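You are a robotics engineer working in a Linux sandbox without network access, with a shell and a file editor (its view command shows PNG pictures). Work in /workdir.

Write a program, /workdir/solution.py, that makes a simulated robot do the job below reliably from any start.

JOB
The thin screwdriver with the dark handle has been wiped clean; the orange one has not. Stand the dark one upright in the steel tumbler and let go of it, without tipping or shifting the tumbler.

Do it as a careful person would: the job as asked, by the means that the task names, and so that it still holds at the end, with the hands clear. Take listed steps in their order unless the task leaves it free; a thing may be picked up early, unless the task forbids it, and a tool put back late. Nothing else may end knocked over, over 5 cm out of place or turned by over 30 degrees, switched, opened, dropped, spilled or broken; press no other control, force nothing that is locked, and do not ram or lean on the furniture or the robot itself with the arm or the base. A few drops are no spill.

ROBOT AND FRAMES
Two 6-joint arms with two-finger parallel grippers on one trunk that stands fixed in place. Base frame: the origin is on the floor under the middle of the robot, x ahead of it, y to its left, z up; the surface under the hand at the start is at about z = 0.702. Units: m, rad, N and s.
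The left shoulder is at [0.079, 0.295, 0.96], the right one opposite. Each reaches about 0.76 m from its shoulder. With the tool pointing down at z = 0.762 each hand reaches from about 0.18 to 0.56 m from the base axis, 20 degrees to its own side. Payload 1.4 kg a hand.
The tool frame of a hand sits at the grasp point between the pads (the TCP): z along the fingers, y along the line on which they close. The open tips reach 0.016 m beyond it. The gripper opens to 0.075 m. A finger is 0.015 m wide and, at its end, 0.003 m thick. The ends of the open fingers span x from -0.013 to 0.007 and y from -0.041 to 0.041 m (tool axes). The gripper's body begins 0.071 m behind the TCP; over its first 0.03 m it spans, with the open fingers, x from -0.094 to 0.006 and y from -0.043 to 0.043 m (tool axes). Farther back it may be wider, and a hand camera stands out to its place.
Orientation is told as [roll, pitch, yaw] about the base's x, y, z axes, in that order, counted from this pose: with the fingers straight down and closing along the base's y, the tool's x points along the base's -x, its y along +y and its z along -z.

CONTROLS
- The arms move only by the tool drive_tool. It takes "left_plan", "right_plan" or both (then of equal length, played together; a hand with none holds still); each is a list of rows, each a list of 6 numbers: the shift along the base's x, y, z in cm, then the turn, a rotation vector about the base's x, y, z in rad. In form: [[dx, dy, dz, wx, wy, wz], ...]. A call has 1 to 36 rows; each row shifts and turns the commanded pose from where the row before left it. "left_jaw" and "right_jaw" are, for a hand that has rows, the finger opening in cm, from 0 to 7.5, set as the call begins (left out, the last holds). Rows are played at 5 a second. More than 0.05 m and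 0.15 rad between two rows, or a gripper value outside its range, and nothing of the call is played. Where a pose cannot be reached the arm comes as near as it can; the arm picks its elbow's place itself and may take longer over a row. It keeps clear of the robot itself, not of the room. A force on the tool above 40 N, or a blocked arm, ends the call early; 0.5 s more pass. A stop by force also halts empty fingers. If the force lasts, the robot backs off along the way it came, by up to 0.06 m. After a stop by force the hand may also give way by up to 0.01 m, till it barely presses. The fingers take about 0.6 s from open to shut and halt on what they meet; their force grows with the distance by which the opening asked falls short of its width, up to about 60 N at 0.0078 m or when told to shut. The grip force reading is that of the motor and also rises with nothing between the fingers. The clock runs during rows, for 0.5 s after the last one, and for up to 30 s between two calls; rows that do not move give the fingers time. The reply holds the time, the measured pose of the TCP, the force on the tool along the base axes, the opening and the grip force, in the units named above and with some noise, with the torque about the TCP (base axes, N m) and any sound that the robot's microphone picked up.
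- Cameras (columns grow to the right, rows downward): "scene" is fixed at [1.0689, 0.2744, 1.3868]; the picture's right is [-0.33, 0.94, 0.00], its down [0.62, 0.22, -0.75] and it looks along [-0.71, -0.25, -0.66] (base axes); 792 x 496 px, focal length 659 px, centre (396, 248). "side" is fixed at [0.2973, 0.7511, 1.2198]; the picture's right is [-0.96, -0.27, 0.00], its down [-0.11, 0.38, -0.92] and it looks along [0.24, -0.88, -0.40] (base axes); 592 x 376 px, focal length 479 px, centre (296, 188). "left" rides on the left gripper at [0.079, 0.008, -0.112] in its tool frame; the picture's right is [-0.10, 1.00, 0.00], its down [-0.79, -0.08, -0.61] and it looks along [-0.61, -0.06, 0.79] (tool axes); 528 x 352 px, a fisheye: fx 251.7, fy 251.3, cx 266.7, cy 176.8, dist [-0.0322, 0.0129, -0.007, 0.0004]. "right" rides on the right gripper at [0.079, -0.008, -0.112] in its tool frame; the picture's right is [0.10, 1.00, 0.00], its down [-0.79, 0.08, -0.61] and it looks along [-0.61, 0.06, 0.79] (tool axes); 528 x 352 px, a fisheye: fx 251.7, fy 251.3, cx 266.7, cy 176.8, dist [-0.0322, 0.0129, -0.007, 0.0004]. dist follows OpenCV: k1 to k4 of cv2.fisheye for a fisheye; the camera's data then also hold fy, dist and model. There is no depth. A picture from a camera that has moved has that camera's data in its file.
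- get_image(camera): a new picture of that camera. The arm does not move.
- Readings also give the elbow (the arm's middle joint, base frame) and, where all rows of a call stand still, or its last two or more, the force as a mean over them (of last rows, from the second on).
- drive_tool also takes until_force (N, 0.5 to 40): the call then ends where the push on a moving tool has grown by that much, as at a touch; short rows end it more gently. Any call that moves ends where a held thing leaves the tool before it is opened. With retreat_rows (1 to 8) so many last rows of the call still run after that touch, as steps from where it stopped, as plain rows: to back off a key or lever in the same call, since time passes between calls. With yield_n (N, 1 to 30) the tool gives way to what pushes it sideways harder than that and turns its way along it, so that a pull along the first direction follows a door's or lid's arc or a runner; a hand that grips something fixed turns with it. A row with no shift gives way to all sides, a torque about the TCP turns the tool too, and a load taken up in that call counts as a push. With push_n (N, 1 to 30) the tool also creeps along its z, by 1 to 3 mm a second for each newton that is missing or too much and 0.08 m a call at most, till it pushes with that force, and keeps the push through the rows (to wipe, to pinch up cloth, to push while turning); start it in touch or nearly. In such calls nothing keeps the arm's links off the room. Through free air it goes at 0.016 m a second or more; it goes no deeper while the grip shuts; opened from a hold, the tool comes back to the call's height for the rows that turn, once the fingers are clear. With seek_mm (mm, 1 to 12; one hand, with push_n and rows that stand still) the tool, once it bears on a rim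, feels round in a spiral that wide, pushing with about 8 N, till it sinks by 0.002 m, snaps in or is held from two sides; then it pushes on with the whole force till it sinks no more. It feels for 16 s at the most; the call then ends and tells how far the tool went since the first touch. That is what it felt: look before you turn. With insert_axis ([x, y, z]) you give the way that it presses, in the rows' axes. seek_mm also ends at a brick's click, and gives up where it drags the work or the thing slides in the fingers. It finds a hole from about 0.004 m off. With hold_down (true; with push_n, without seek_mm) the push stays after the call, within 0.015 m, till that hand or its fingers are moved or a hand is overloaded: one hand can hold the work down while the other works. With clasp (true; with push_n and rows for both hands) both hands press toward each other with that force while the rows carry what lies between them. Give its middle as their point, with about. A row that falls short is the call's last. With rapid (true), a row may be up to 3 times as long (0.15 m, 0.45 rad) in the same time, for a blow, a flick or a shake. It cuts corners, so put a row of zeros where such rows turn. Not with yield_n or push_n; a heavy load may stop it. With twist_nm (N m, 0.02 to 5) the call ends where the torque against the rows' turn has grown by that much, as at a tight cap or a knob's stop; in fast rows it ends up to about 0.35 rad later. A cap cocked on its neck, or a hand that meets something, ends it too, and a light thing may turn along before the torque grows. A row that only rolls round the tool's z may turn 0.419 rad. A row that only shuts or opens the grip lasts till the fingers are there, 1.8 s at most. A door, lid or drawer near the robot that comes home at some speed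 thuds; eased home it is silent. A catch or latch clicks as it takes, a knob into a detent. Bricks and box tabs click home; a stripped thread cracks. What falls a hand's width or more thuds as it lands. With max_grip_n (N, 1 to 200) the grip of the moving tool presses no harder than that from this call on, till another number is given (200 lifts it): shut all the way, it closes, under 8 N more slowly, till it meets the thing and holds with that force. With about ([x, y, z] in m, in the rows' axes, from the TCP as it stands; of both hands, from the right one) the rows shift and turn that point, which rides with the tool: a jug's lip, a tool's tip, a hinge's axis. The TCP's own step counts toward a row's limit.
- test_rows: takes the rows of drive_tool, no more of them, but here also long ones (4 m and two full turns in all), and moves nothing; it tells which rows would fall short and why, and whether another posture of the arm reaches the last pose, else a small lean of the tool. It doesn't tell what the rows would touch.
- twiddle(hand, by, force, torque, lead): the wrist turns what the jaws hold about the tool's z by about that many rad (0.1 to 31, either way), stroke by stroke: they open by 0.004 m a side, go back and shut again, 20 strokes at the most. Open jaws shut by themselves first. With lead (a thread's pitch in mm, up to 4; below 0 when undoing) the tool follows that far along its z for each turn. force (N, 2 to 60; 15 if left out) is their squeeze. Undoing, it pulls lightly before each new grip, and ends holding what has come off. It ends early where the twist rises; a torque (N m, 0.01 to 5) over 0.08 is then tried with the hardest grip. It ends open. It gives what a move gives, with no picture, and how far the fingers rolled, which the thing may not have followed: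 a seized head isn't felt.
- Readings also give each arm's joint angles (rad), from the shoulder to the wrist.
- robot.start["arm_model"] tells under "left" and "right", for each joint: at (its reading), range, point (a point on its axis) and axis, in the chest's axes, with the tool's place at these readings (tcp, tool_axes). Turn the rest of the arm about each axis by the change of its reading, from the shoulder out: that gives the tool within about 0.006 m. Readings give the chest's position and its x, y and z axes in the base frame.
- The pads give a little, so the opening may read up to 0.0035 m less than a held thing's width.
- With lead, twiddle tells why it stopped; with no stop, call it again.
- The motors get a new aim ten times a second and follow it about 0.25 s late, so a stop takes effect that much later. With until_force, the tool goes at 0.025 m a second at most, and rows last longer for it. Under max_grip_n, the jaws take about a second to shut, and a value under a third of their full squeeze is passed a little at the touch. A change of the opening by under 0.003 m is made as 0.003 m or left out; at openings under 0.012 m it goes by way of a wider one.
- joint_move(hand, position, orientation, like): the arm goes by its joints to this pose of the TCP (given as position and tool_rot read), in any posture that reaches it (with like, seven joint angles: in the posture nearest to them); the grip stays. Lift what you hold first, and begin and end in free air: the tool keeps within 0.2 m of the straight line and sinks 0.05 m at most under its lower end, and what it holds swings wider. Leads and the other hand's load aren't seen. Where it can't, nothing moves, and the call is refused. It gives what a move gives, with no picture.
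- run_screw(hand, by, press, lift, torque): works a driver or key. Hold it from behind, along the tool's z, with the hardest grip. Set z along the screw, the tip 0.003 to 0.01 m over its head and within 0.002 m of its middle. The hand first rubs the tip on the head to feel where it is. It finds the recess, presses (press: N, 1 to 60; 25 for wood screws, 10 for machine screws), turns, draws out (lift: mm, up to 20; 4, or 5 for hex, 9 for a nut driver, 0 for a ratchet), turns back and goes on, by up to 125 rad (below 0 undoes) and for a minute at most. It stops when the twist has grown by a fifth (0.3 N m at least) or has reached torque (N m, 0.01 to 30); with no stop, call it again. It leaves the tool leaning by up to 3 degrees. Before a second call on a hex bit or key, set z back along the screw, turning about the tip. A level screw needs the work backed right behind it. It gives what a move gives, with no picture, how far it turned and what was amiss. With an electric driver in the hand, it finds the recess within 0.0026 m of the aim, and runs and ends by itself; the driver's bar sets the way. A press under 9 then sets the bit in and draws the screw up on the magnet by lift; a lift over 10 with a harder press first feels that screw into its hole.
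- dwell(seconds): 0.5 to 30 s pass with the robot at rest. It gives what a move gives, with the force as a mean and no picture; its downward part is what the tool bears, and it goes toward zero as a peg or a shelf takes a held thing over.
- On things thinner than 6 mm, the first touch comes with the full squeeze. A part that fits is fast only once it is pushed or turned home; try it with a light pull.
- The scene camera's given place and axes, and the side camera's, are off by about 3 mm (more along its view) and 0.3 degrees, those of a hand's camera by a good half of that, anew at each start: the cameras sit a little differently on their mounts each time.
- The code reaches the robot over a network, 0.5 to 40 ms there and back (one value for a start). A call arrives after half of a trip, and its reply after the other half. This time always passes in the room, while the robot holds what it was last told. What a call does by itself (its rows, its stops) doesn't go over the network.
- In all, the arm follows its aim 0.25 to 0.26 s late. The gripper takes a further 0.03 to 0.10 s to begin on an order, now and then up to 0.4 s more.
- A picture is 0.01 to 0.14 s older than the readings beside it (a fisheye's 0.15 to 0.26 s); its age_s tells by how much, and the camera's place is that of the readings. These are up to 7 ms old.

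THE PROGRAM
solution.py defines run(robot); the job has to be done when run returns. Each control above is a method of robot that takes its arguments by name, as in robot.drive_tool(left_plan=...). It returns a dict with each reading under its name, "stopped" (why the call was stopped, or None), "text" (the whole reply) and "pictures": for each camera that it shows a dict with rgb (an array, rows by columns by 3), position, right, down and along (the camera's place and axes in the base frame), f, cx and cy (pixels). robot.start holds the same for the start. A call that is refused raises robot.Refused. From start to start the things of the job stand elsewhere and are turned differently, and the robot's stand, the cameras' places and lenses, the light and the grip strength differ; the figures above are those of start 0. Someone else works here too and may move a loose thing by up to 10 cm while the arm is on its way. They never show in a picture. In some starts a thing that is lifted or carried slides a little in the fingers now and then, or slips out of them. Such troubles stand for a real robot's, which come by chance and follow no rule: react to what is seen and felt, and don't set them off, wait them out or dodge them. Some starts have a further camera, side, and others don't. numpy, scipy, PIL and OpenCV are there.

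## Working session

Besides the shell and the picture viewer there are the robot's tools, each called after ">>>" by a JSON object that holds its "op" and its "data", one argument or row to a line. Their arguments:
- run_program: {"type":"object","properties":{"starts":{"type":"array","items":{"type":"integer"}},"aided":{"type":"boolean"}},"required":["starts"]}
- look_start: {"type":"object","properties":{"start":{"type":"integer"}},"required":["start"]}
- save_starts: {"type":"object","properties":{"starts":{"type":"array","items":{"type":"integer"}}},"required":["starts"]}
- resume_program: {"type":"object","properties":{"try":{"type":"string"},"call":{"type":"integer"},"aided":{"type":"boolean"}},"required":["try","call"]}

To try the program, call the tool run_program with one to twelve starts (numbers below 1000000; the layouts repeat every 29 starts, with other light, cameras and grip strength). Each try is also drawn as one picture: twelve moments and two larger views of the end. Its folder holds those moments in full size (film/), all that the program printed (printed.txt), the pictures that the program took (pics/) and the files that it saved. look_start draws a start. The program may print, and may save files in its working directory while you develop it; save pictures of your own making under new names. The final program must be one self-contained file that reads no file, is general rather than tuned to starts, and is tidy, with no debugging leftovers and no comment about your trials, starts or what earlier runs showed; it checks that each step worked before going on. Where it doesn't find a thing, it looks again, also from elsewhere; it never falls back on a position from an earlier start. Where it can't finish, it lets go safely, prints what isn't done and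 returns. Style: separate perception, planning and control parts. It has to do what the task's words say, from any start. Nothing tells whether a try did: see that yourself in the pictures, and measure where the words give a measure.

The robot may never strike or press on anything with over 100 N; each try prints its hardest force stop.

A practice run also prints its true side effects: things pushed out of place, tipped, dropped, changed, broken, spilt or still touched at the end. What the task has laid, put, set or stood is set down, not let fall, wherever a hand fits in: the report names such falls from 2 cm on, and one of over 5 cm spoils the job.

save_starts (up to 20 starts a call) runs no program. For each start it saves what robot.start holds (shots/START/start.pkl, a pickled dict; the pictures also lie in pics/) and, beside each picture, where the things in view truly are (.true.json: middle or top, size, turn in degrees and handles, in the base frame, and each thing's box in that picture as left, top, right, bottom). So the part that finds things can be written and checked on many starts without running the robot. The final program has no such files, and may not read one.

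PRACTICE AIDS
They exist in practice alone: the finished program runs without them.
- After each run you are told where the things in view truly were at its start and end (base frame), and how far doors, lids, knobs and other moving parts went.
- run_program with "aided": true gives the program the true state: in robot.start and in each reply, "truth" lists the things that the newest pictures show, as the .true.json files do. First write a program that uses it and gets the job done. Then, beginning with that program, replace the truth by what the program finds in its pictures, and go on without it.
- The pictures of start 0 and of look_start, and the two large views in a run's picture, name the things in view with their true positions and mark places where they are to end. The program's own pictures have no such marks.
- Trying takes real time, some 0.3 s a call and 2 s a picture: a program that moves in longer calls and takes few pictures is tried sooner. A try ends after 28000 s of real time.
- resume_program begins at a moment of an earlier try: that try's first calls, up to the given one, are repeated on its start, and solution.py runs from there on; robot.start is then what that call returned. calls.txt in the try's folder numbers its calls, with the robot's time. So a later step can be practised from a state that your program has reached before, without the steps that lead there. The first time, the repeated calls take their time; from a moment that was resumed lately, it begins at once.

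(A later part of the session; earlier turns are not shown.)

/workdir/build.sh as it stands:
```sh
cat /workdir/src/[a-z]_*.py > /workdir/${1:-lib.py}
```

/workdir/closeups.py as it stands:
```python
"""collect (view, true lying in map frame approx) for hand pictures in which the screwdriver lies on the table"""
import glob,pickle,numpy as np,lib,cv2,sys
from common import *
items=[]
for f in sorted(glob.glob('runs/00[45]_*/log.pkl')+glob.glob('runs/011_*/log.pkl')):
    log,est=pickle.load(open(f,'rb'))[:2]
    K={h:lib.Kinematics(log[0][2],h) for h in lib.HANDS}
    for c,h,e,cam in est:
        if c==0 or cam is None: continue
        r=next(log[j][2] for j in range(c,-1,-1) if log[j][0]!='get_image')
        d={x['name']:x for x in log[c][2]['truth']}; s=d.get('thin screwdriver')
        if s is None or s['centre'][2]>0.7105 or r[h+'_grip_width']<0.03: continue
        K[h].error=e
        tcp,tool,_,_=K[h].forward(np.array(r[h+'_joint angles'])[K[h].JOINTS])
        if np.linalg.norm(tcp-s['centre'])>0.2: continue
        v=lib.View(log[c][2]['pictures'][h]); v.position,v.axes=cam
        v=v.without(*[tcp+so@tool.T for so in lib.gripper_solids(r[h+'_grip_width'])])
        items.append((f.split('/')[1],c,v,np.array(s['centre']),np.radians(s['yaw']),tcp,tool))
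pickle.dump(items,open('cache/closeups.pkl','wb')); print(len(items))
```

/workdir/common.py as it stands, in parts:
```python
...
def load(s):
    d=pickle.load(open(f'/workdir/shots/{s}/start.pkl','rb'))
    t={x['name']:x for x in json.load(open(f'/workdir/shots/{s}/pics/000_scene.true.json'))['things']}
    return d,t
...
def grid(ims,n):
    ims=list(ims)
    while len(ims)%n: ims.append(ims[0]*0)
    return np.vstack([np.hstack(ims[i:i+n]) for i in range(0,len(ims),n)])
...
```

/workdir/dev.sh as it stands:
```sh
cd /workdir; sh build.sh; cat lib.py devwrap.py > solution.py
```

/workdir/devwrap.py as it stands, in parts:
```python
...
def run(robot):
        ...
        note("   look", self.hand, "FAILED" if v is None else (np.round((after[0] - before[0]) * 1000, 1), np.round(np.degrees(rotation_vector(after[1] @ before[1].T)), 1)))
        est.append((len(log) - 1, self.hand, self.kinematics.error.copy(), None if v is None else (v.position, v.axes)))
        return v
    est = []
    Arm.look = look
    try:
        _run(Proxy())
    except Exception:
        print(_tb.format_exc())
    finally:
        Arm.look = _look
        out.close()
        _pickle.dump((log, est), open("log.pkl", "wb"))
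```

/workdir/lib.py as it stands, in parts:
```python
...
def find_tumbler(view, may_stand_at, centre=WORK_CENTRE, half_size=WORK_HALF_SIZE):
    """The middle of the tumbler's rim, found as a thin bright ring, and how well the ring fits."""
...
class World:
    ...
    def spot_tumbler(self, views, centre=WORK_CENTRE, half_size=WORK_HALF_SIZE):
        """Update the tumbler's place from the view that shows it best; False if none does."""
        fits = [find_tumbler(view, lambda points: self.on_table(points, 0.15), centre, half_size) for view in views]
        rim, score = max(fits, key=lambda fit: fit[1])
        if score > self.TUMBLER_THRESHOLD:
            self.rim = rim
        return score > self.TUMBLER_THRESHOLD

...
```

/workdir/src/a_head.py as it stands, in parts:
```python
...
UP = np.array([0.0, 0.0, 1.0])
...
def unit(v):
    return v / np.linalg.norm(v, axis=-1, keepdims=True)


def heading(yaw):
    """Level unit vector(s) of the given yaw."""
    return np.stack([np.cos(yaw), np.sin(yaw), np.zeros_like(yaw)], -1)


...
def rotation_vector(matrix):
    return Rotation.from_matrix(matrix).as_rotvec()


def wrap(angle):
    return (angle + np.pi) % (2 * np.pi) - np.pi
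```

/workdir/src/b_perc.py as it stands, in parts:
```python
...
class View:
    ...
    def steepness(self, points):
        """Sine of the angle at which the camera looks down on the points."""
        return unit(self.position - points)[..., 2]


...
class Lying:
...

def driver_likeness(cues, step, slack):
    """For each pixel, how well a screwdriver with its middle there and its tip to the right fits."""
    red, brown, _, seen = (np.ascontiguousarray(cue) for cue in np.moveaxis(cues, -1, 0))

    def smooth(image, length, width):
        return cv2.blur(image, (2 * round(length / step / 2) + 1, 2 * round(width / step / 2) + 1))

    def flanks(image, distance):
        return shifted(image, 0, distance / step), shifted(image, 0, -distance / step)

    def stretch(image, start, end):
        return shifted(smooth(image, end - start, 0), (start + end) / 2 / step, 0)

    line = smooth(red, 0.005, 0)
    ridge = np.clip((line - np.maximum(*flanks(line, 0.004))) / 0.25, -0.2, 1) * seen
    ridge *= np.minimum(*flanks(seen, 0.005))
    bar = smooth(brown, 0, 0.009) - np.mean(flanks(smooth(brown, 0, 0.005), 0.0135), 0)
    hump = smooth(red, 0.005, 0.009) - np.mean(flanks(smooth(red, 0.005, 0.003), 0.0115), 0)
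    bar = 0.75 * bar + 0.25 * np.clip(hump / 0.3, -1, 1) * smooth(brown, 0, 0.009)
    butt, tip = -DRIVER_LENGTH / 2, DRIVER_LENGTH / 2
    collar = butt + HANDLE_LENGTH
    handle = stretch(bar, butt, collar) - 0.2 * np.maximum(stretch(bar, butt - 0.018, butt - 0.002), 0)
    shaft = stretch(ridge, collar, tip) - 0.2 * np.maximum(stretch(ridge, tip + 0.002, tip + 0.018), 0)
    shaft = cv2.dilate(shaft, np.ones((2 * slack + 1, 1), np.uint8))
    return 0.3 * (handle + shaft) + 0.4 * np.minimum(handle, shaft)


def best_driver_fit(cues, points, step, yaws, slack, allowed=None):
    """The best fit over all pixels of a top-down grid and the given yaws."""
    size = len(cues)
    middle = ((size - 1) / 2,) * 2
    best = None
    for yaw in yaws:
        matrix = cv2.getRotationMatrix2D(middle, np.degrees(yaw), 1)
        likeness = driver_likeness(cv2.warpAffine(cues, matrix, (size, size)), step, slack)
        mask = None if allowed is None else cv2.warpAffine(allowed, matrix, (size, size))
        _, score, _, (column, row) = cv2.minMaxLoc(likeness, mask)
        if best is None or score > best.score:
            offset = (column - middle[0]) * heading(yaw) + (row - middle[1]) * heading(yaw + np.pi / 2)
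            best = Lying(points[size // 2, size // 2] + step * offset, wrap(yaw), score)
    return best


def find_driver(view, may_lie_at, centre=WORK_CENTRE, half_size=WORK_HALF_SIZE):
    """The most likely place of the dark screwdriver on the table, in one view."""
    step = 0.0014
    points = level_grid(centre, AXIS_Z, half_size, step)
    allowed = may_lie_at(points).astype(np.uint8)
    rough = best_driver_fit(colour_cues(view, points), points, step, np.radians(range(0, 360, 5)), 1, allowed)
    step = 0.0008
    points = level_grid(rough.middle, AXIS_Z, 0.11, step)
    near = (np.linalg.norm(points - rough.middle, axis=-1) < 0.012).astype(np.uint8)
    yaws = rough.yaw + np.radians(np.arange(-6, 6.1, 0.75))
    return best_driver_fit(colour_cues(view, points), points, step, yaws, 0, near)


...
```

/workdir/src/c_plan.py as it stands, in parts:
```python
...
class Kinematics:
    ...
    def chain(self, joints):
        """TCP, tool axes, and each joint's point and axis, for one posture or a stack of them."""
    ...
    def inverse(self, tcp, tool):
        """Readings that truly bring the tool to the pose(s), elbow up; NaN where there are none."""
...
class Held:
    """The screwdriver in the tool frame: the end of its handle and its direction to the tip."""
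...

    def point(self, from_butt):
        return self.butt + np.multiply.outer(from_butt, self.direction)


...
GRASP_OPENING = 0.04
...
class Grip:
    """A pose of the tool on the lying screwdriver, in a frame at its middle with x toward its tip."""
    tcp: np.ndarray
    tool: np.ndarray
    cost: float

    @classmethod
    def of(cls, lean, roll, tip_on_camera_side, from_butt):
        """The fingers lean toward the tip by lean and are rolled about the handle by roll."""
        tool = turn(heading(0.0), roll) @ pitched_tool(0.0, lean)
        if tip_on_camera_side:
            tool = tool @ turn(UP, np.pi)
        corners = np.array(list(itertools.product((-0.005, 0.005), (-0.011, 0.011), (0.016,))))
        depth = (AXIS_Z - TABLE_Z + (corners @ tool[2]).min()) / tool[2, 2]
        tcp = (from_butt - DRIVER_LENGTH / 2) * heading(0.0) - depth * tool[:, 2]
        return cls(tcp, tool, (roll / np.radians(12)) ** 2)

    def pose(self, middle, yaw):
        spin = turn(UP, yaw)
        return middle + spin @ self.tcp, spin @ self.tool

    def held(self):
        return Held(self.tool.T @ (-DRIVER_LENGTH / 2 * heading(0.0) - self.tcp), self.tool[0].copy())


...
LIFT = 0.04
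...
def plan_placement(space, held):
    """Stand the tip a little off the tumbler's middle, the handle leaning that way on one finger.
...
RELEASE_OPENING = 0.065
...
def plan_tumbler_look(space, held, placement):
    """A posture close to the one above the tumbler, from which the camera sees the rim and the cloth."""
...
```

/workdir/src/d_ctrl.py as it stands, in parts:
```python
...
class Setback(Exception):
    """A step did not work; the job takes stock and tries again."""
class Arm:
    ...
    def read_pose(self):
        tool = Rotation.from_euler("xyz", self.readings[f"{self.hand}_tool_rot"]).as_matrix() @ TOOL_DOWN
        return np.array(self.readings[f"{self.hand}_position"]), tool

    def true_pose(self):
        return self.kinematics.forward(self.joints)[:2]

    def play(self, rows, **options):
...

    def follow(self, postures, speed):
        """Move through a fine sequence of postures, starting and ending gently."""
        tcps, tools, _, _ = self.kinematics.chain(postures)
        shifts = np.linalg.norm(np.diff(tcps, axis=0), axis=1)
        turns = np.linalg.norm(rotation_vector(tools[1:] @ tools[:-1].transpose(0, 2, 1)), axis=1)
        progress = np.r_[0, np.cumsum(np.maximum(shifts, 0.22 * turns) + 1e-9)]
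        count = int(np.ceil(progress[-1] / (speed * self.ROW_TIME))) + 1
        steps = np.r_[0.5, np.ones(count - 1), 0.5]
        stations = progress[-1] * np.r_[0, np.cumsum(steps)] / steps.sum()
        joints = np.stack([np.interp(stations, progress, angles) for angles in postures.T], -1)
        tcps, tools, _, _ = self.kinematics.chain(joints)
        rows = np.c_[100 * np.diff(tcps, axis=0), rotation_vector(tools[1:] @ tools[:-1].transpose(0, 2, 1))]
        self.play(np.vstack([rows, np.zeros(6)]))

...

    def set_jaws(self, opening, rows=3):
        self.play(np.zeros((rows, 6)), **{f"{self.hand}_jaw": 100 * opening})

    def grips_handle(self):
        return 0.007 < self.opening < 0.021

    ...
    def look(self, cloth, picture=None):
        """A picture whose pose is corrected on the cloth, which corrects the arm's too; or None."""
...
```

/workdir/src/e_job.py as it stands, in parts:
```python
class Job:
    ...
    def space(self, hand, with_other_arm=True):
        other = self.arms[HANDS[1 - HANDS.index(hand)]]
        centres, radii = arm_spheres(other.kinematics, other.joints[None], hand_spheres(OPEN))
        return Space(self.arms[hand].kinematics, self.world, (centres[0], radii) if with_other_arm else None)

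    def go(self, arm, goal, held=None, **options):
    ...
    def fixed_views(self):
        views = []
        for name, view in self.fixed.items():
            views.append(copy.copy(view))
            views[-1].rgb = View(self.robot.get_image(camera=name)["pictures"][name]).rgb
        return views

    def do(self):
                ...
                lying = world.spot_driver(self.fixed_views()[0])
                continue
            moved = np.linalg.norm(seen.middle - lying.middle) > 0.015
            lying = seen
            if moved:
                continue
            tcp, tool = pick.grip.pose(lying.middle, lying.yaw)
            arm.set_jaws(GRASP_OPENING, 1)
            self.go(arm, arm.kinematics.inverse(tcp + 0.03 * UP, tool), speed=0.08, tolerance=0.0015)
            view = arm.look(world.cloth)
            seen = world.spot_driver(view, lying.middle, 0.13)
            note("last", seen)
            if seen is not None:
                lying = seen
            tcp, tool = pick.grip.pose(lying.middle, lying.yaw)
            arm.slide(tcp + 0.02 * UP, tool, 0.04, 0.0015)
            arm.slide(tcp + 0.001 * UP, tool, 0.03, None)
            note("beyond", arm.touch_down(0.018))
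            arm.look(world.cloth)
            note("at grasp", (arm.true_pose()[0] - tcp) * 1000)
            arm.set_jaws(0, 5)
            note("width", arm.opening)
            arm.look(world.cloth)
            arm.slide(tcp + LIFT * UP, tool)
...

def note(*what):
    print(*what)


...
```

View /workdir/view/close.png

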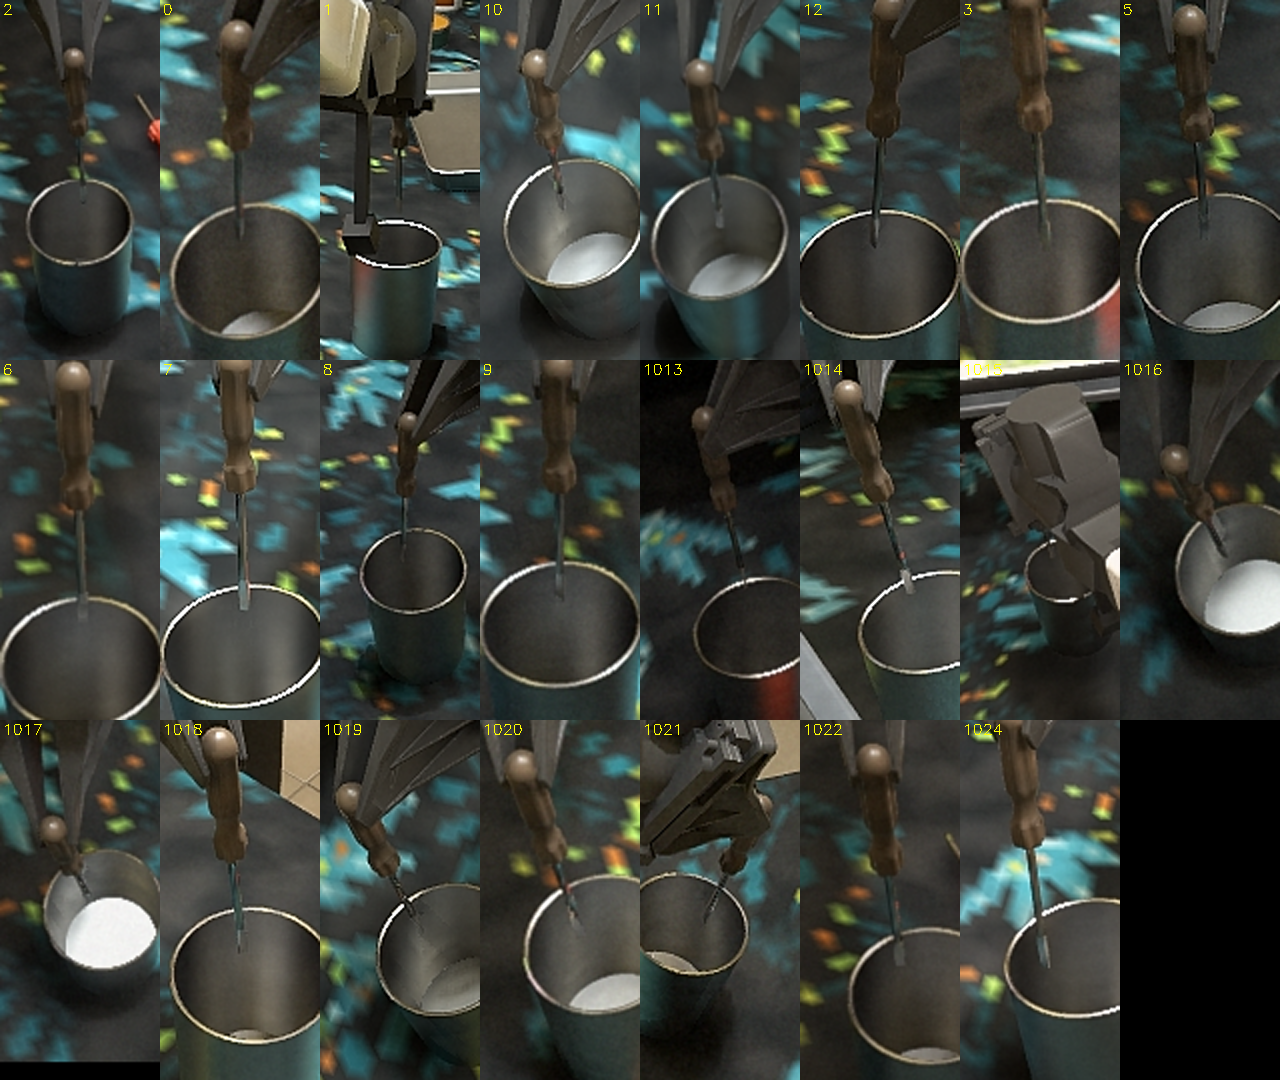

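```bash
cd /workdir
python3 - <<'EOF'
def sub(f,a,b):
    s=open(f).read(); assert a in s,(f,a); open(f,'w').write(s.replace(a,b))
sub('src/b_perc.py','''    handle = stretch(bar, butt, collar) - 0.2 * np.maximum(stretch(bar, butt - 0.018, butt - 0.002), 0)
    shaft = stretch(ridge, collar, tip) - 0.2 * np.maximum(stretch(ridge, tip + 0.002, tip + 0.018), 0)
''','''    overhang = np.maximum(stretch(bar, butt - 0.018, butt - 0.002), 0)
    overhang += np.maximum(stretch(bar, collar + 0.002, collar + 0.018) - 0.2, 0)
    handle = stretch(bar, butt, collar) - 0.2 * overhang
    shaft = stretch(ridge, collar, tip) / np.maximum(stretch(covered, collar, tip), least_seen)
    shaft -= 0.2 * np.maximum(stretch(ridge, tip + 0.002, tip + 0.018), 0)
''')
sub('src/b_perc.py','''    ridge = np.clip((line - np.maximum(*flanks(line, 0.004))) / 0.25, -0.2, 1) * seen
    ridge *= np.minimum(*flanks(seen, 0.005))
''','''    covered = seen * np.minimum(*flanks(seen, 0.005))
    ridge = np.clip((line - np.maximum(*flanks(line, 0.004))) / 0.25, -0.2, 1) * covered
''')
sub('src/b_perc.py','def driver_likeness(cues, step, slack):','def driver_likeness(cues, step, slack, least_seen):')
sub('src/b_perc.py','def best_driver_fit(cues, points, step, yaws, slack, allowed=None):','def best_driver_fit(cues, points, step, yaws, slack, least_seen, allowed):')
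sub('src/b_perc.py','(size, size)), step, slack)','(size, size)), step, slack, least_seen)')
sub('src/b_perc.py','mask = None if allowed is None else cv2.warpAffine(allowed, matrix, (size, size))','mask = cv2.warpAffine(allowed, matrix, (size, size))')
sub('src/b_perc.py','np.radians(range(0, 360, 5)), 1, allowed)','np.radians(range(0, 360, 5)), 1, 0.7, allowed)')
sub('src/b_perc.py','yaws, 0, near)','yaws, 0, 0.45, near)')
sub('src/b_perc.py','axis=-1) < 0.012).astype','axis=-1) < 0.02).astype')
EOF
sh build.sh; cat > t_close.py <<'EOF'
import pickle,numpy as np,lib,cv2,sys
from common import grid
items=pickle.load(open('cache/closeups.pkl','rb'))
ims=[];res=[];prev=None
for run,c,v,m,yaw,tcp,tool in items:
    f=lib.find_driver(v,lambda p:p[...,0]>0,m,0.12)
    along=(f.middle-m)@lib.heading(yaw)*1000
    key=(run,tuple(m))
    if key!=prev: res.append([])
    prev=key; res[-1].append((run,c,along,np.degrees(lib.wrap(f.yaw-yaw)),f.score,v.steepness(m)))
for g in res:
    a=np.array([x[2] for x in g])
    if np.ptp(a)>3.5 or max(abs(x[3]) for x in g)>2.5: print(g[0][0],' | '.join('#%d a%.1f y%.1f s%.2f st%.2f'%x[1:] for x in g))
print(len(res))
EOF
time python3 t_close.py
```

```text
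005_start1 #4 a0.8 y-0.0 s0.87 st0.51 | #8 a-0.4 y0.7 s0.79 st0.59 | #15 a4.2 y-0.0 s0.75 st0.43
011_start1021 #5 a-11.2 y0.0 s0.81 st0.50 | #13 a1.4 y-0.8 s0.88 st0.94 | #18 a-15.2 y-2.3 s0.82 st0.49 | #24 a-1.8 y1.5 s0.86 st0.62 | #33 a0.0 y-2.3 s0.84 st0.49
011_start1023 #5 a2.9 y0.5 s0.82 st0.98 | #9 a3.1 y-1.7 s0.89 st1.00 | #14 a-3.9 y-1.7 s0.68 st0.99
011_start1024 #5 a-10.6 y-0.3 s0.97 st1.00 | #12 a-9.8 y1.2 s0.65 st0.90 | #19 a-9.6 y2.8 s0.47 st0.88
39
real	0m45.741s
user	0m45.516s
sys	0m0.408s
```

```bash
cd /workdir && python3 - <<'EOF'
def sub(f,a,b):
    s=open(f).read(); assert a in s,(f,a); open(f,'w').write(s.replace(a,b))
s=open('src/d_ctrl.py').read()
a=s.index('    def follow('); b=s.index('    def set_jaws(')
s=s[:a]+'''    def rest(self):
        """Wait till the arm has stopped swinging."""
        for _ in range(8):
            before = self.read_pose()[0]
            self.play(np.zeros((1, 6)))
            if np.linalg.norm(self.read_pose()[0] - before) < 0.0006:
                return

    def follow(self, postures, speed):
        """Move through a fine sequence of postures, starting and ending gently."""
        tcps, tools, _, _ = self.kinematics.chain(postures)
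        shifts = np.linalg.norm(np.diff(tcps, axis=0), axis=1)
        turns = np.linalg.norm(rotation_vector(tools[1:] @ tools[:-1].transpose(0, 2, 1)), axis=1)
        bends = np.abs(np.diff(postures, axis=0)).max(1)
        progress = np.r_[0, np.cumsum(np.maximum(shifts, 0.22 * np.maximum(turns, bends)) + 1e-9)]
        count = int(np.ceil(progress[-1] / (speed * self.ROW_TIME))) + 2
        steps = np.minimum(np.minimum(np.arange(1, count + 1), np.arange(count, 0, -1)), 3)
        stations = progress[-1] * np.r_[0, np.cumsum(steps)] / steps.sum()
        joints = np.stack([np.interp(stations, progress, angles) for angles in postures.T], -1)
        tcps, tools, _, _ = self.kinematics.chain(joints)
        rows = np.c_[100 * np.diff(tcps, axis=0), rotation_vector(tools[1:] @ tools[:-1].transpose(0, 2, 1))]
        self.play(np.vstack([rows, np.zeros(6)]))
        self.rest()

    def settle(self, joints, tolerance):
        """Work off the lag of the soft joints, till the readings are those of this posture."""
        goal_tcp, goal_tool, _, _ = self.kinematics.chain(joints)
        for _ in range(4):
            tcp, tool = self.read_pose()
            shift, spin = goal_tcp - tcp, rotation_vector(goal_tool @ tool.T)
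            if np.linalg.norm(shift) > 0.045 or np.linalg.norm(spin) > 0.16:
                raise Setback(f"the {self.hand} arm did not get where it was sent")
            if max(np.linalg.norm(shift * [1, 1, 0.5]), 0.12 * np.linalg.norm(spin)) < tolerance:
                return
            self.play([0.4 * np.r_[100 * shift, spin]] * 2 + [np.zeros(6)] * 2)

    def travel(self, route, speed=0.14, tolerance=0.005):
        """Go along straight legs in joint space."""
        parts = np.linspace(0, 1, 20)[:, None]
        self.follow(np.vstack([a + parts * (b - a) for a, b in zip(route, route[1:])]), speed)
        self.settle(route[-1], tolerance)

    def slide(self, tcp, tool, speed=0.06, tolerance=0.005):
        """Go along a straight line to a true pose, or as far along it as the arm reaches."""
        from_tcp, from_tool = self.true_pose()
        parts = np.linspace(0, 1, 16)[1:, None]
        tools = Rotation.from_rotvec(parts * rotation_vector(tool @ from_tool.T)).as_matrix() @ from_tool
        postures = self.kinematics.inverse(from_tcp + parts * (tcp - from_tcp), tools)
        postures = postures[np.isfinite(postures).all(1)]
        if not len(postures):
            raise Setback(f"the {self.hand} arm cannot reach its goal")
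        self.follow(np.vstack([self.joints, postures]), speed)
        self.settle(postures[-1], tolerance)

    def rise(self, height, **options):
        tcp, tool = self.true_pose()
        self.slide(tcp + height * UP, tool, **options)

    def step(self, tcp, tool, drop):
        """Go down by drop, steering for the plumb line of the pose; returns how far it truly sank."""
        from_tcp, from_tool = self.true_pose()
        shift = np.r_[0.5 * (tcp - from_tcp)[:2], -drop]
        spin = 0.5 * rotation_vector(tool @ from_tool.T)
        count = int(np.ceil(np.linalg.norm(shift) / 0.006))
        self.play([np.r_[100 * shift, spin] / count] * count + [np.zeros(6)])
        return from_tcp[2] - self.true_pose()[0][2]

    def lower(self, tcp, tool, until):
        """Lower the tool toward the pose till it touches something, or is within until of its height.

        The soft arm shows a touch by falling behind its command, but so does friction at the
        start of a move. Returns how far the command went beyond a touch, or None without one.
        """
        behind, moving = 0.0, False
        while (height := self.true_pose()[0][2] - tcp[2]) > until:
            drop = np.clip(min(0.5 * (height - 0.006), height - until + 0.001), 0.003, 0.02)
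            sank = self.step(tcp, tool, drop)
            note("      step %.1f drop %.1f sank %.1f" % (1000 * height, 1000 * drop, 1000 * sank), self.readings[f"{self.hand}_force"][2])
            if sank > 0.65 * drop:
                behind, moving = 0.0, True
                continue
            behind += drop - sank
            if behind > (0.03 if not moving else 0.0038 if height < 0.012 else 0.01) and sank < 0.4 * drop:
                return behind
        return None

    def touch_down(self, tcp, tool):
        """Bring the tool lightly down on a surface that it should meet at this pose."""
        behind = self.lower(tcp, tool, until=-0.016)
        if behind is None:
            raise Setback(f"the {self.hand} hand felt nothing where it should touch down")
        self.play([[0, 0, 100 * behind, 0, 0, 0], np.zeros(6)])

    def unload(self):
        """Ease upward till the tool just begins to rise."""
        low = self.read_pose()[0][2]
        for _ in range(10):
            self.play([[0, 0, 0.25, 0, 0, 0], np.zeros(6)])
            if self.read_pose()[0][2] > low + 0.0007:
                return

'''+s[b:]
open('src/d_ctrl.py','w').write(s)
s=open('src/e_job.py').read()
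a=s.index('            arm.slide(tcp + 0.02 * UP'); b=s.index('def note(')
s=s[:a]+'''            arm.touch_down(tcp, tool)
            arm.look(world.cloth)
            note("at grasp", (arm.true_pose()[0] - tcp) * 1000)
            arm.set_jaws(0, 5)
            note("width", arm.opening)
            if not arm.grips_handle():
                raise Setback("missed")
            arm.look(world.cloth)
            held = Held.of(lying, *arm.true_pose())
            note("held", held, pick.grip.held())
            arm.rise(LIFT)
            arm.look(world.cloth)
            self.fixed_views()
            if pick.spot is not None:
                tcp, tool = pick.grip.pose(pick.spot.middle, pick.spot.yaw)
                self.go(arm, arm.kinematics.inverse(tcp + LIFT * UP, tool), held, speed=0.1)
                arm.look(world.cloth)
                arm.touch_down(tcp, tool)
                arm.set_jaws(GRASP_OPENING)
                arm.rise(LIFT)
                lying = pick.spot
                continue
            placement = plan_placement(self.space(arm.hand), held)
            self.go(arm, plan_tumbler_look(self.space(arm.hand), held, placement), held, speed=0.1)
            view = arm.look(world.cloth)
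            old = world.rim
            note("tumbler look", view is not None and find_tumbler(view, lambda p: p[..., 0] > 0, world.rim, 0.18), old)
            if view is not None:
                world.spot_tumbler([view], world.rim, 0.18)
            placement = plan_placement(self.space(arm.hand), held)
            self.go(arm, arm.kinematics.inverse(placement.tcp + placement.RISE * UP, placement.tool), held,
                    speed=0.08, tolerance=0.003)
            self.fixed_views()
            arm.view()
            note("touched", arm.lower(placement.tcp, placement.tool, 0.06))
            arm.view()
            note("touched", arm.lower(placement.tcp, placement.tool, 0.03))
            arm.view()
            arm.touch_down(placement.tcp, placement.tool)
            note("at floor", (arm.true_pose()[0] - placement.tcp) * 1000)
            arm.unload()
            self.fixed_views()
            arm.view()
            for opening in (0.019, 0.025, 0.031, 0.037, 0.044, RELEASE_OPENING):
                arm.set_jaws(opening, 1)
            arm.view()
            arm.rise(0.08)
            self.go(arm, plan_tumbler_look(self.space(arm.hand), None, placement))
            arm.look(world.cloth)
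            self.fixed_views()
            return


'''+s[b:]
open('src/e_job.py','w').write(s)
sub('src/e_job.py','speed=0.08, tolerance=0.0015)','speed=0.08, tolerance=0.003)')
sub('src/c_plan.py','''    def point(self, from_butt):
        return self.butt''','''    @classmethod
    def of(cls, lying, tcp, tool):
        """Just gripped where it lay; the pads have drawn it into the plane between them."""
        in_plane = np.array([1.0, 0.0, 1.0])
        return cls(in_plane * ((lying.point(0.0) - tcp) @ tool), unit(in_plane * (heading(lying.yaw) @ tool)))

    def point(self, from_butt):
        return self.butt''')
sub('devwrap.py','''        print(_tb.format_exc())''','''        print(_tb.format_exc()[-300:]); print(_tb.format_exc(), file=out)''')
EOF
sh dev.sh
```

```text
(no output)
```

>>> {"op": "run_program", "data": {
  "starts": [2010,2011,2012,2013,2014,2015,2016,2017,2018,2019,2020,2021]
}}

```text
start 2010: the program ran to its end; ended at 165 s after 114 calls; force stops 0; side effects: none; picture: runs/012_start2010/film.png
truly, at the start (base frame, m): thin screwdriver middle [0.415, -0.297, 0.709], turned 83.0 degrees; steel tumbler middle [0.602, -0.02, 0.752], turned -145.0 degrees; short screwdriver middle [0.473, -0.008, 0.711], turned -135.0 degrees; large screwdriver middle [0.711, -0.407, 0.955], turned 51.0 degrees
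truly, at the end (base frame, m): thin screwdriver middle [0.609, -0.026, 0.771], turned 175.0 degrees; steel tumbler middle [0.602, -0.02, 0.752], turned -145.0 degrees; short screwdriver middle [0.473, -0.008, 0.711], turned -135.0 degrees; striped rag middle [0.912, -0.248, 0.954], its own corners [[1.017, -0.095, 0.942], [0.769, -0.29, 0.942], [0.897, -0.395, 0.942], [1.045, -0.275, 0.942]], 61% lying open; studded bracket middle [0.761, -0.393, 0.956], turned -132.0 degrees; large screwdriver middle [0.711, -0.407, 0.955], turned 51.0 degrees

start 2011: the program ran to its end; ended at 171 s after 125 calls; force stops 0; side effects: none; picture: runs/012_start2011/film.png
truly, at the start (base frame, m): thin screwdriver middle [0.599, -0.051, 0.709], turned -25.0 degrees; steel tumbler middle [0.712, 0.053, 0.752], turned 141.0 degrees
truly, at the end (base frame, m): thin screwdriver middle [0.715, 0.031, 0.778], turned 92.0 degrees; steel tumbler middle [0.712, 0.053, 0.752], turned 141.0 degrees; short screwdriver middle [0.722, 0.171, 0.711], turned -135.0 degrees; folded quilt middle [0.301, -0.794, 0.797], its own corners [[-0.014, -0.76, 0.789], [-0.013, -0.763, 0.805], [0.332, -1.109, 0.801], [0.331, -1.109, 0.789]], 50% lying open; folded bedspread middle [0.299, -0.792, 0.769], turned -135.0 degrees

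start 2012: the program ran to its end; ended at 110 s after 75 calls; force stops 0; side effects: none; picture: runs/012_start2012/film.png
truly, at the start (base frame, m): thin screwdriver middle [0.371, -0.154, 0.709], turned -80.0 degrees; steel tumbler middle [0.703, 0.044, 0.752], turned -68.0 degrees; short screwdriver middle [0.529, 0.119, 0.711], turned -135.0 degrees; large screwdriver middle [0.711, -0.336, 0.955], turned 51.0 degrees
truly, at the end (base frame, m): thin screwdriver middle [0.68, 0.047, 0.778], turned 14.0 degrees; steel tumbler middle [0.703, 0.044, 0.752], turned -68.0 degrees; short screwdriver middle [0.529, 0.119, 0.711], turned -135.0 degrees; striped rag middle [0.912, -0.177, 0.954], its own corners [[1.017, -0.025, 0.942], [0.769, -0.22, 0.942], [0.897, -0.325, 0.942], [1.045, -0.204, 0.942]], 61% lying open; studded bracket middle [0.761, -0.323, 0.956], turned -132.0 degrees; large screwdriver middle [0.711, -0.336, 0.955], turned 51.0 degrees; screwdriver handle middle [0.877, -0.281, 0.953], turned 25.0 degrees; studded bracket middle [0.819, -0.338, 0.956], turned -116.0 degrees; screw packet middle [0.779, -0.383, 0.947]; screwdriver shaft middle [0.831, -0.377, 0.974], turned -152.0 degrees; studded bracket middle [0.869, -0.363, 0.956], turned 54.0 degrees; cable lock middle [1.052, -0.099, 0.951], turned -143.0 degrees; leaflet middle [0.762, -0.421, 0.942], its own corners [[0.836, -0.406, 0.942], [0.699, -0.377, 0.942], [0.687, -0.435, 0.942], [0.824, -0.464, 0.942]], 100% lying open; studded bracket middle [0.772, -0.431, 0.956], turned -41.0 degrees

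start 2013: the program ran to its end; ended at 170 s after 122 calls; force stops 0; side effects: none; picture: runs/012_start2013/film.png
truly, at the start (base frame, m): thin screwdriver middle [0.43, -0.166, 0.709], turned 27.0 degrees; steel tumbler middle [0.597, -0.103, 0.752], turned 38.0 degrees; short screwdriver middle [0.497, 0.016, 0.711], turned -135.0 degrees; large screwdriver middle [0.711, -0.407, 0.955], turned 51.0 degrees
truly, at the end (base frame, m): thin screwdriver middle [0.597, -0.129, 0.78], turned 81.0 degrees; steel tumbler middle [0.597, -0.103, 0.752], turned 38.0 degrees; short screwdriver middle [0.497, 0.016, 0.711], turned -135.0 degrees; studded bracket middle [0.761, -0.393, 0.956], turned -132.0 degrees; large screwdriver middle [0.711, -0.407, 0.955], turned 51.0 degrees; striped rag middle [0.912, -0.248, 0.954], its own corners [[1.017, -0.095, 0.942], [0.769, -0.29, 0.942], [0.897, -0.395, 0.942], [1.045, -0.275, 0.942]], 61% lying open; screwdriver handle middle [0.877, -0.352, 0.953], turned 25.0 degrees; studded bracket middle [0.819, -0.409, 0.956], turned -116.0 degrees; screw packet middle [0.779, -0.454, 0.947]; leaflet middle [0.762, -0.491, 0.942], its own corners [[0.836, -0.477, 0.942], [0.699, -0.447, 0.942], [0.687, -0.506, 0.942], [0.824, -0.535, 0.942]], 100% lying open; screwdriver shaft middle [0.831, -0.448, 0.974], turned -152.0 degrees; studded bracket middle [0.869, -0.433, 0.956], turned 54.0 degrees; studded bracket middle [0.772, -0.501, 0.956], turned -41.0 degrees

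start 2014: the program ran to its end; ended at 104 s after 71 calls; force stops 0; side effects: none; picture: runs/012_start2014/film.png
truly, at the start (base frame, m): thin screwdriver middle [0.437, -0.217, 0.709], turned -164.0 degrees; steel tumbler middle [0.723, -0.057, 0.752], turned 0.0 degrees; short screwdriver middle [0.559, 0.007, 0.711], turned -135.0 degrees; large screwdriver middle [0.782, -0.407, 0.955], turned 51.0 degrees
truly, at the end (base frame, m): thin screwdriver middle [0.729, -0.08, 0.778], turned 105.0 degrees; steel tumbler middle [0.723, -0.057, 0.752], turned 0.0 degrees; short screwdriver middle [0.559, 0.007, 0.711], turned -135.0 degrees; studded bracket middle [0.832, -0.393, 0.956], turned -132.0 degrees; striped rag middle [0.983, -0.248, 0.954], its own corners [[1.088, -0.096, 0.942], [0.84, -0.29, 0.942], [0.967, -0.395, 0.942], [1.116, -0.275, 0.942]], 61% lying open; large screwdriver middle [0.782, -0.407, 0.955], turned 51.0 degrees; studded bracket middle [0.89, -0.409, 0.956], turned -116.0 degrees; screw packet middle [0.85, -0.454, 0.947]; screwdriver shaft middle [0.902, -0.448, 0.974], turned -152.0 degrees; studded bracket middle [0.94, -0.433, 0.956], turned 54.0 degrees

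start 2015: the program ran to its end; ended at 161 s after 121 calls; force stops 0; side effects: none; picture: runs/012_start2015/film.png
truly, at the start (base frame, m): thin screwdriver middle [0.511, 0.068, 0.709], turned -175.0 degrees; steel tumbler middle [0.723, 0.038, 0.752], turned 117.0 degrees
truly, at the end (base frame, m): thin screwdriver middle [0.704, 0.022, 0.779], turned 0.0 degrees; steel tumbler middle [0.723, 0.038, 0.752], turned 117.0 degrees; short screwdriver middle [0.617, 0.207, 0.711], turned -135.0 degrees; striped rag middle [0.877, -0.213, 0.954], its own corners [[0.982, -0.06, 0.942], [0.734, -0.255, 0.942], [0.861, -0.36, 0.942], [1.01, -0.24, 0.942]], 61% lying open; large screwdriver middle [0.676, -0.372, 0.955], turned 51.0 degrees; folded quilt middle [0.195, -0.759, 0.797], its own corners [[-0.12, -0.725, 0.789], [-0.119, -0.727, 0.805], [0.226, -1.074, 0.801], [0.225, -1.074, 0.789]], 50% lying open; cable lock middle [1.016, -0.134, 0.951], turned -143.0 degrees; steel tray middle [0.979, 0.188, 0.716], turned -133.0 degrees; folded bedspread middle [0.193, -0.756, 0.769], turned -135.0 degrees; screwdriver handle middle [0.842, -0.317, 0.953], turned 25.0 degrees; studded bracket middle [0.726, -0.358, 0.956], turned -132.0 degrees; folded blanket middle [0.19, -0.742, 0.728], turned -135.0 degrees; tape roll middle [0.698, -0.513, 0.966], turned -135.0 degrees

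start 2016: the program ran to its end; ended at 113 s after 73 calls; force stops 0; side effects: none; picture: runs/012_start2016/film.png
truly, at the start (base frame, m): thin screwdriver middle [0.411, -0.27, 0.709], turned -164.0 degrees; steel tumbler middle [0.606, -0.06, 0.752], turned -10.0 degrees; short screwdriver middle [0.428, -0.053, 0.711], turned -135.0 degrees; large screwdriver middle [0.711, -0.407, 0.955], turned 51.0 degrees
truly, at the end (base frame, m): thin screwdriver middle [0.615, -0.082, 0.778], turned 112.0 degrees; steel tumbler middle [0.606, -0.06, 0.752], turned -10.0 degrees; short screwdriver middle [0.428, -0.053, 0.711], turned -135.0 degrees; studded bracket middle [0.761, -0.393, 0.956], turned -132.0 degrees; striped rag middle [0.912, -0.248, 0.954], its own corners [[1.017, -0.096, 0.942], [0.769, -0.29, 0.942], [0.897, -0.395, 0.942], [1.045, -0.275, 0.942]], 61% lying open; large screwdriver middle [0.711, -0.407, 0.955], turned 51.0 degrees; studded bracket middle [0.819, -0.409, 0.956], turned -116.0 degrees; screw packet middle [0.779, -0.454, 0.947]

start 2017: the program ran to its end; ended at 111 s after 74 calls; force stops 0; side effects: none; picture: runs/012_start2017/film.png
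truly, at the start (base frame, m): thin screwdriver middle [0.411, -0.018, 0.709], turned -88.0 degrees; steel tumbler middle [0.753, 0.074, 0.752], turned 104.0 degrees; short screwdriver middle [0.608, 0.127, 0.711], turned -135.0 degrees
truly, at the end (base frame, m): thin screwdriver middle [0.739, 0.056, 0.779], turned 45.0 degrees; steel tumbler middle [0.753, 0.074, 0.752], turned 104.0 degrees; short screwdriver middle [0.608, 0.127, 0.711], turned -135.0 degrees; steel tray middle [1.015, 0.152, 0.716], turned -133.0 degrees; large screwdriver middle [0.711, -0.407, 0.955], turned 51.0 degrees; folded quilt middle [0.23, -0.794, 0.797], its own corners [[-0.085, -0.76, 0.789], [-0.084, -0.763, 0.805], [0.261, -1.109, 0.801], [0.261, -1.109, 0.789]], 50% lying open; folded bedspread middle [0.229, -0.792, 0.769], turned -135.0 degrees; striped rag middle [0.912, -0.248, 0.954], its own corners [[1.017, -0.096, 0.942], [0.769, -0.29, 0.942], [0.897, -0.395, 0.942], [1.045, -0.275, 0.942]], 61% lying open; folded blanket middle [0.226, -0.777, 0.728], turned -135.0 degrees

start 2018: the program ran to its end; ended at 115 s after 75 calls; force stops 0; side effects: none; picture: runs/012_start2018/film.png
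truly, at the start (base frame, m): thin screwdriver middle [0.51, -0.208, 0.709], turned -62.0 degrees; steel tumbler middle [0.571, -0.124, 0.752], turned -68.0 degrees; short screwdriver middle [0.558, 0.077, 0.711], turned -135.0 degrees; large screwdriver middle [0.747, -0.372, 0.955], turned 51.0 degrees
truly, at the end (base frame, m): thin screwdriver middle [0.591, -0.138, 0.778], turned 160.0 degrees; steel tumbler middle [0.571, -0.124, 0.752], turned -68.0 degrees; short screwdriver middle [0.558, 0.077, 0.711], turned -135.0 degrees; large screwdriver middle [0.747, -0.372, 0.955], turned 51.0 degrees; studded bracket middle [0.796, -0.358, 0.956], turned -132.0 degrees; screw packet middle [0.815, -0.419, 0.947]; studded bracket middle [0.854, -0.374, 0.956], turned -116.0 degrees; striped rag middle [0.947, -0.213, 0.954], its own corners [[1.053, -0.06, 0.942], [0.804, -0.255, 0.942], [0.932, -0.36, 0.942], [1.081, -0.24, 0.942]], 61% lying open; studded bracket middle [0.807, -0.466, 0.956], turned -41.0 degrees; screwdriver shaft middle [0.867, -0.413, 0.974], turned -152.0 degrees; studded bracket middle [0.905, -0.398, 0.956], turned 54.0 degrees; tape roll middle [0.768, -0.513, 0.966], turned -135.0 degrees

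start 2019: the program ran to its end; ended at 111 s after 72 calls; force stops 0; side effects: none; picture: runs/012_start2019/film.png
truly, at the start (base frame, m): thin screwdriver middle [0.292, -0.167, 0.709], turned -177.0 degrees; steel tumbler middle [0.549, -0.115, 0.752], turned -120.0 degrees; short screwdriver middle [0.493, 0.012, 0.711], turned -135.0 degrees
truly, at the end (base frame, m): thin screwdriver middle [0.566, -0.131, 0.778], turned 147.0 degrees; steel tumbler middle [0.549, -0.115, 0.752], turned -120.0 degrees; short screwdriver middle [0.493, 0.012, 0.711], turned -135.0 degrees; large screwdriver middle [0.747, -0.372, 0.955], turned 51.0 degrees; studded bracket middle [0.796, -0.358, 0.956], turned -132.0 degrees; screw packet middle [0.815, -0.419, 0.947]; studded bracket middle [0.854, -0.374, 0.956], turned -116.0 degrees; leaflet middle [0.797, -0.456, 0.942], its own corners [[0.872, -0.441, 0.942], [0.735, -0.412, 0.942], [0.722, -0.471, 0.942], [0.859, -0.5, 0.942]], 100% lying open; striped rag middle [0.947, -0.213, 0.954], its own corners [[1.053, -0.06, 0.942], [0.804, -0.255, 0.942], [0.932, -0.36, 0.942], [1.081, -0.24, 0.942]], 61% lying open; studded bracket middle [0.807, -0.466, 0.956], turned -41.0 degrees

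start 2020: the program ran to its end; ended at 115 s after 82 calls; force stops 0; side effects: none; picture: runs/012_start2020/film.png
truly, at the start (base frame, m): thin screwdriver middle [0.515, -0.104, 0.709], turned -101.0 degrees; steel tumbler middle [0.744, -0.031, 0.752], turned 8.0 degrees
truly, at the end (base frame, m): thin screwdriver middle [0.751, -0.03, 0.771], turned 167.0 degrees; steel tumbler middle [0.744, -0.031, 0.752], turned 8.0 degrees; short screwdriver middle [0.688, 0.137, 0.711], turned -135.0 degrees; folded quilt middle [0.301, -0.794, 0.797], its own corners [[-0.014, -0.76, 0.789], [-0.013, -0.763, 0.805], [0.332, -1.109, 0.801], [0.331, -1.109, 0.789]], 50% lying open; folded bedspread middle [0.299, -0.792, 0.769], turned -135.0 degrees

start 2021: the program ran to its end; ended at 166 s after 118 calls; force stops 0; side effects: none; picture: runs/012_start2021/film.png
truly, at the start (base frame, m): thin screwdriver middle [0.435, -0.197, 0.709], turned 108.0 degrees; steel tumbler middle [0.647, 0.04, 0.752], turned -68.0 degrees; short screwdriver middle [0.518, 0.037, 0.711], turned -135.0 degrees; large screwdriver middle [0.711, -0.407, 0.955], turned 51.0 degrees
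truly, at the end (base frame, m): thin screwdriver middle [0.666, 0.025, 0.779], turned 146.0 degrees; steel tumbler middle [0.647, 0.04, 0.752], turned -68.0 degrees; short screwdriver middle [0.518, 0.037, 0.711], turned -135.0 degrees; striped rag middle [0.912, -0.248, 0.954], its own corners [[1.017, -0.096, 0.942], [0.769, -0.29, 0.942], [0.897, -0.395, 0.942], [1.045, -0.275, 0.942]], 61% lying open; studded bracket middle [0.761, -0.393, 0.956], turned -132.0 degrees
```

```bash
cd /workdir; cat > brief.py <<'EOF'
import sys,glob,re
for f in sorted(glob.glob(f'runs/{sys.argv[1]}/notes.txt')):
    out=[]
    for l in open(f):
        l=re.sub(r'np\.float64|array|Lying|Held|middle=|butt=|direction=|[()\[\]]','',l.strip())
        l=re.sub(r'(\d\.\d{3})\d+',r'\1',l); l=re.sub(r'\s+',' ',l)
        if re.search(sys.argv[2],l): out.append(l)
    print(f.split('/')[1][9:],' ; '.join(out))
EOF
python3 brief.py '012_*' 'at grasp|at floor|FAILED|touched [0-9]|short|stopped'; python3 brief.py '012_*' 'held' | sed 's/, 0\. ,//g;s/, -0\. ,//g'
python3 - <<'EOF'
import glob,pickle,numpy as np,cv2
from common import grid
ims=[]
for f in sorted(glob.glob('runs/012_*/log.pkl')):
    log,est=pickle.load(open(f,'rb'))[:2]; h=est[-1][1]; P=[]
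    for i,(n,kw,r) in enumerate(log):
        if n!='get_image':
            R=r
            if R[h+'_grip_width']>0.035 and i<len(log)-30: P=[]
        elif kw['camera']==h and R[h+'_grip_width']<0.02: P.append(r['pictures'][h]['rgb'][0:200,240:295,::-1])
    im=np.hstack([P[0],P[2],P[3],P[-2]]).copy(); cv2.putText(im,f.split('/')[1][9:],(2,195),0,0.4,(0,255,255)); ims.append(cv2.resize(im,None,fx=1.5,fy=1.5))
cv2.imwrite('view/close.png',grid(ims,4))
EOF
```

```text
2010 #21 at grasp -0.812 -0.787 3.743 ; #60 at grasp 2.573 -1.569 3.462 ; #91 at floor 0.793 -0.383 2.75 
2011 #21 at grasp -0.345 -1.947 1.047 ; #66 at grasp 0.156 -1.225 1.061 ; #101 at floor 0.91 -1.306 -0.21 
2012 #20 at grasp -1.61 -0.21 1.097 ; #53 at floor 1.608 0.422 0.064
2013 #22 at grasp 2.414 0.475 0.295 ; #68 at grasp 0.399 0.325 1.276 ; #101 at floor 1.604 0.903 0.733
2014 #18 at grasp -0.004 0.946 2.76  ; #49 at floor 1.525 -0.238 1.247
2015 #22 at grasp -0.594 -0.113 0.612 ; #68 at grasp -0.248 0.645 1.703 ; #87 touched 0.013 ; #101 at floor 1.097 -1.263 2.915
2016 #19 at grasp 0.359 -0.661 5.094 ; #51 at floor 1.354 0.746 1.62 
2017 #19 at grasp -0.47 -1.208 2.833 ; #51 at floor -0.12 -0.328 1.7 
2018 #20 at grasp -2.083 -0.299 3.886 ; #52 at floor 1.636 0.102 1.3 
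2019 #20 at grasp 0.426 0.711 2.033 ; #52 at floor 1.741 0.379 0.652
2020 #21 at grasp 2.415 -1.403 0.493 ; #56 at floor -0.027 -0.888 -0.489
2021 #19 at grasp 1.613 -0.282 1.949 ; #62 at grasp -0.37 0.262 2.629 ; #94 at floor 1.109 1.442 3.04 
2010 #23 held 0.026 0.024, -0.938 -0.347 0.028 0.021, -0.94  -0.342 ; #62 held -0.02  0.007, 0.937 0.351 -0.019 0.004, 0.94  0.342
2011 #23 held 0.029 -0.005, -0.86  0.511 0.026 -0.004, -0.866 0.5  ; #68 held -0.019 0.005, 0.94  0.342 -0.019 0.004, 0.94  0.342
2012 #22 held -0.019 0.005, 0.939 0.345 -0.019 0.004, 0.94  0.342
2013 #24 held 0.032 0.009, -1.  0.005 0.03  0.009, -1., 0., 0. ; #70 held -0.02  0.005, 0.939 0.343 -0.019 0.004, 0.94  0.342
2014 #20 held -0.02  0.009, 0.984 0.176 -0.02  0.006, 0.985 0.174
2015 #24 held -0.026 0.02 , 0.937 -0.351 -0.028 0.021, 0.94  -0.342 ; #70 held -0.019 0.005, 0.938 0.346 -0.019 0.004, 0.94  0.342
2016 #21 held -0.021 0.015, 0.984 0.176 -0.02  0.008, 0.985 0.174
2017 #21 held -0.021 0.006, 0.938 0.346 -0.019 0.004, 0.94  0.342
2018 #22 held -0.019 0.006, 0.904 0.428 -0.018 0.002, 0.906 0.423
2019 #22 held -0.02  0.009, 0.985 0.175 -0.02  0.006, 0.985 0.174
2020 #23 held -0.021 0.006, 0.961 0.275 -0.019 0.007, 0.966 0.259
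2021 #21 held 0.029 0.011, -1.  -0.003 0.03  0.009, -1., 0., 0. ; #64 held -0.02  0.006, 0.936 0.351 -0.019 0.004, 0.94  0.342
```

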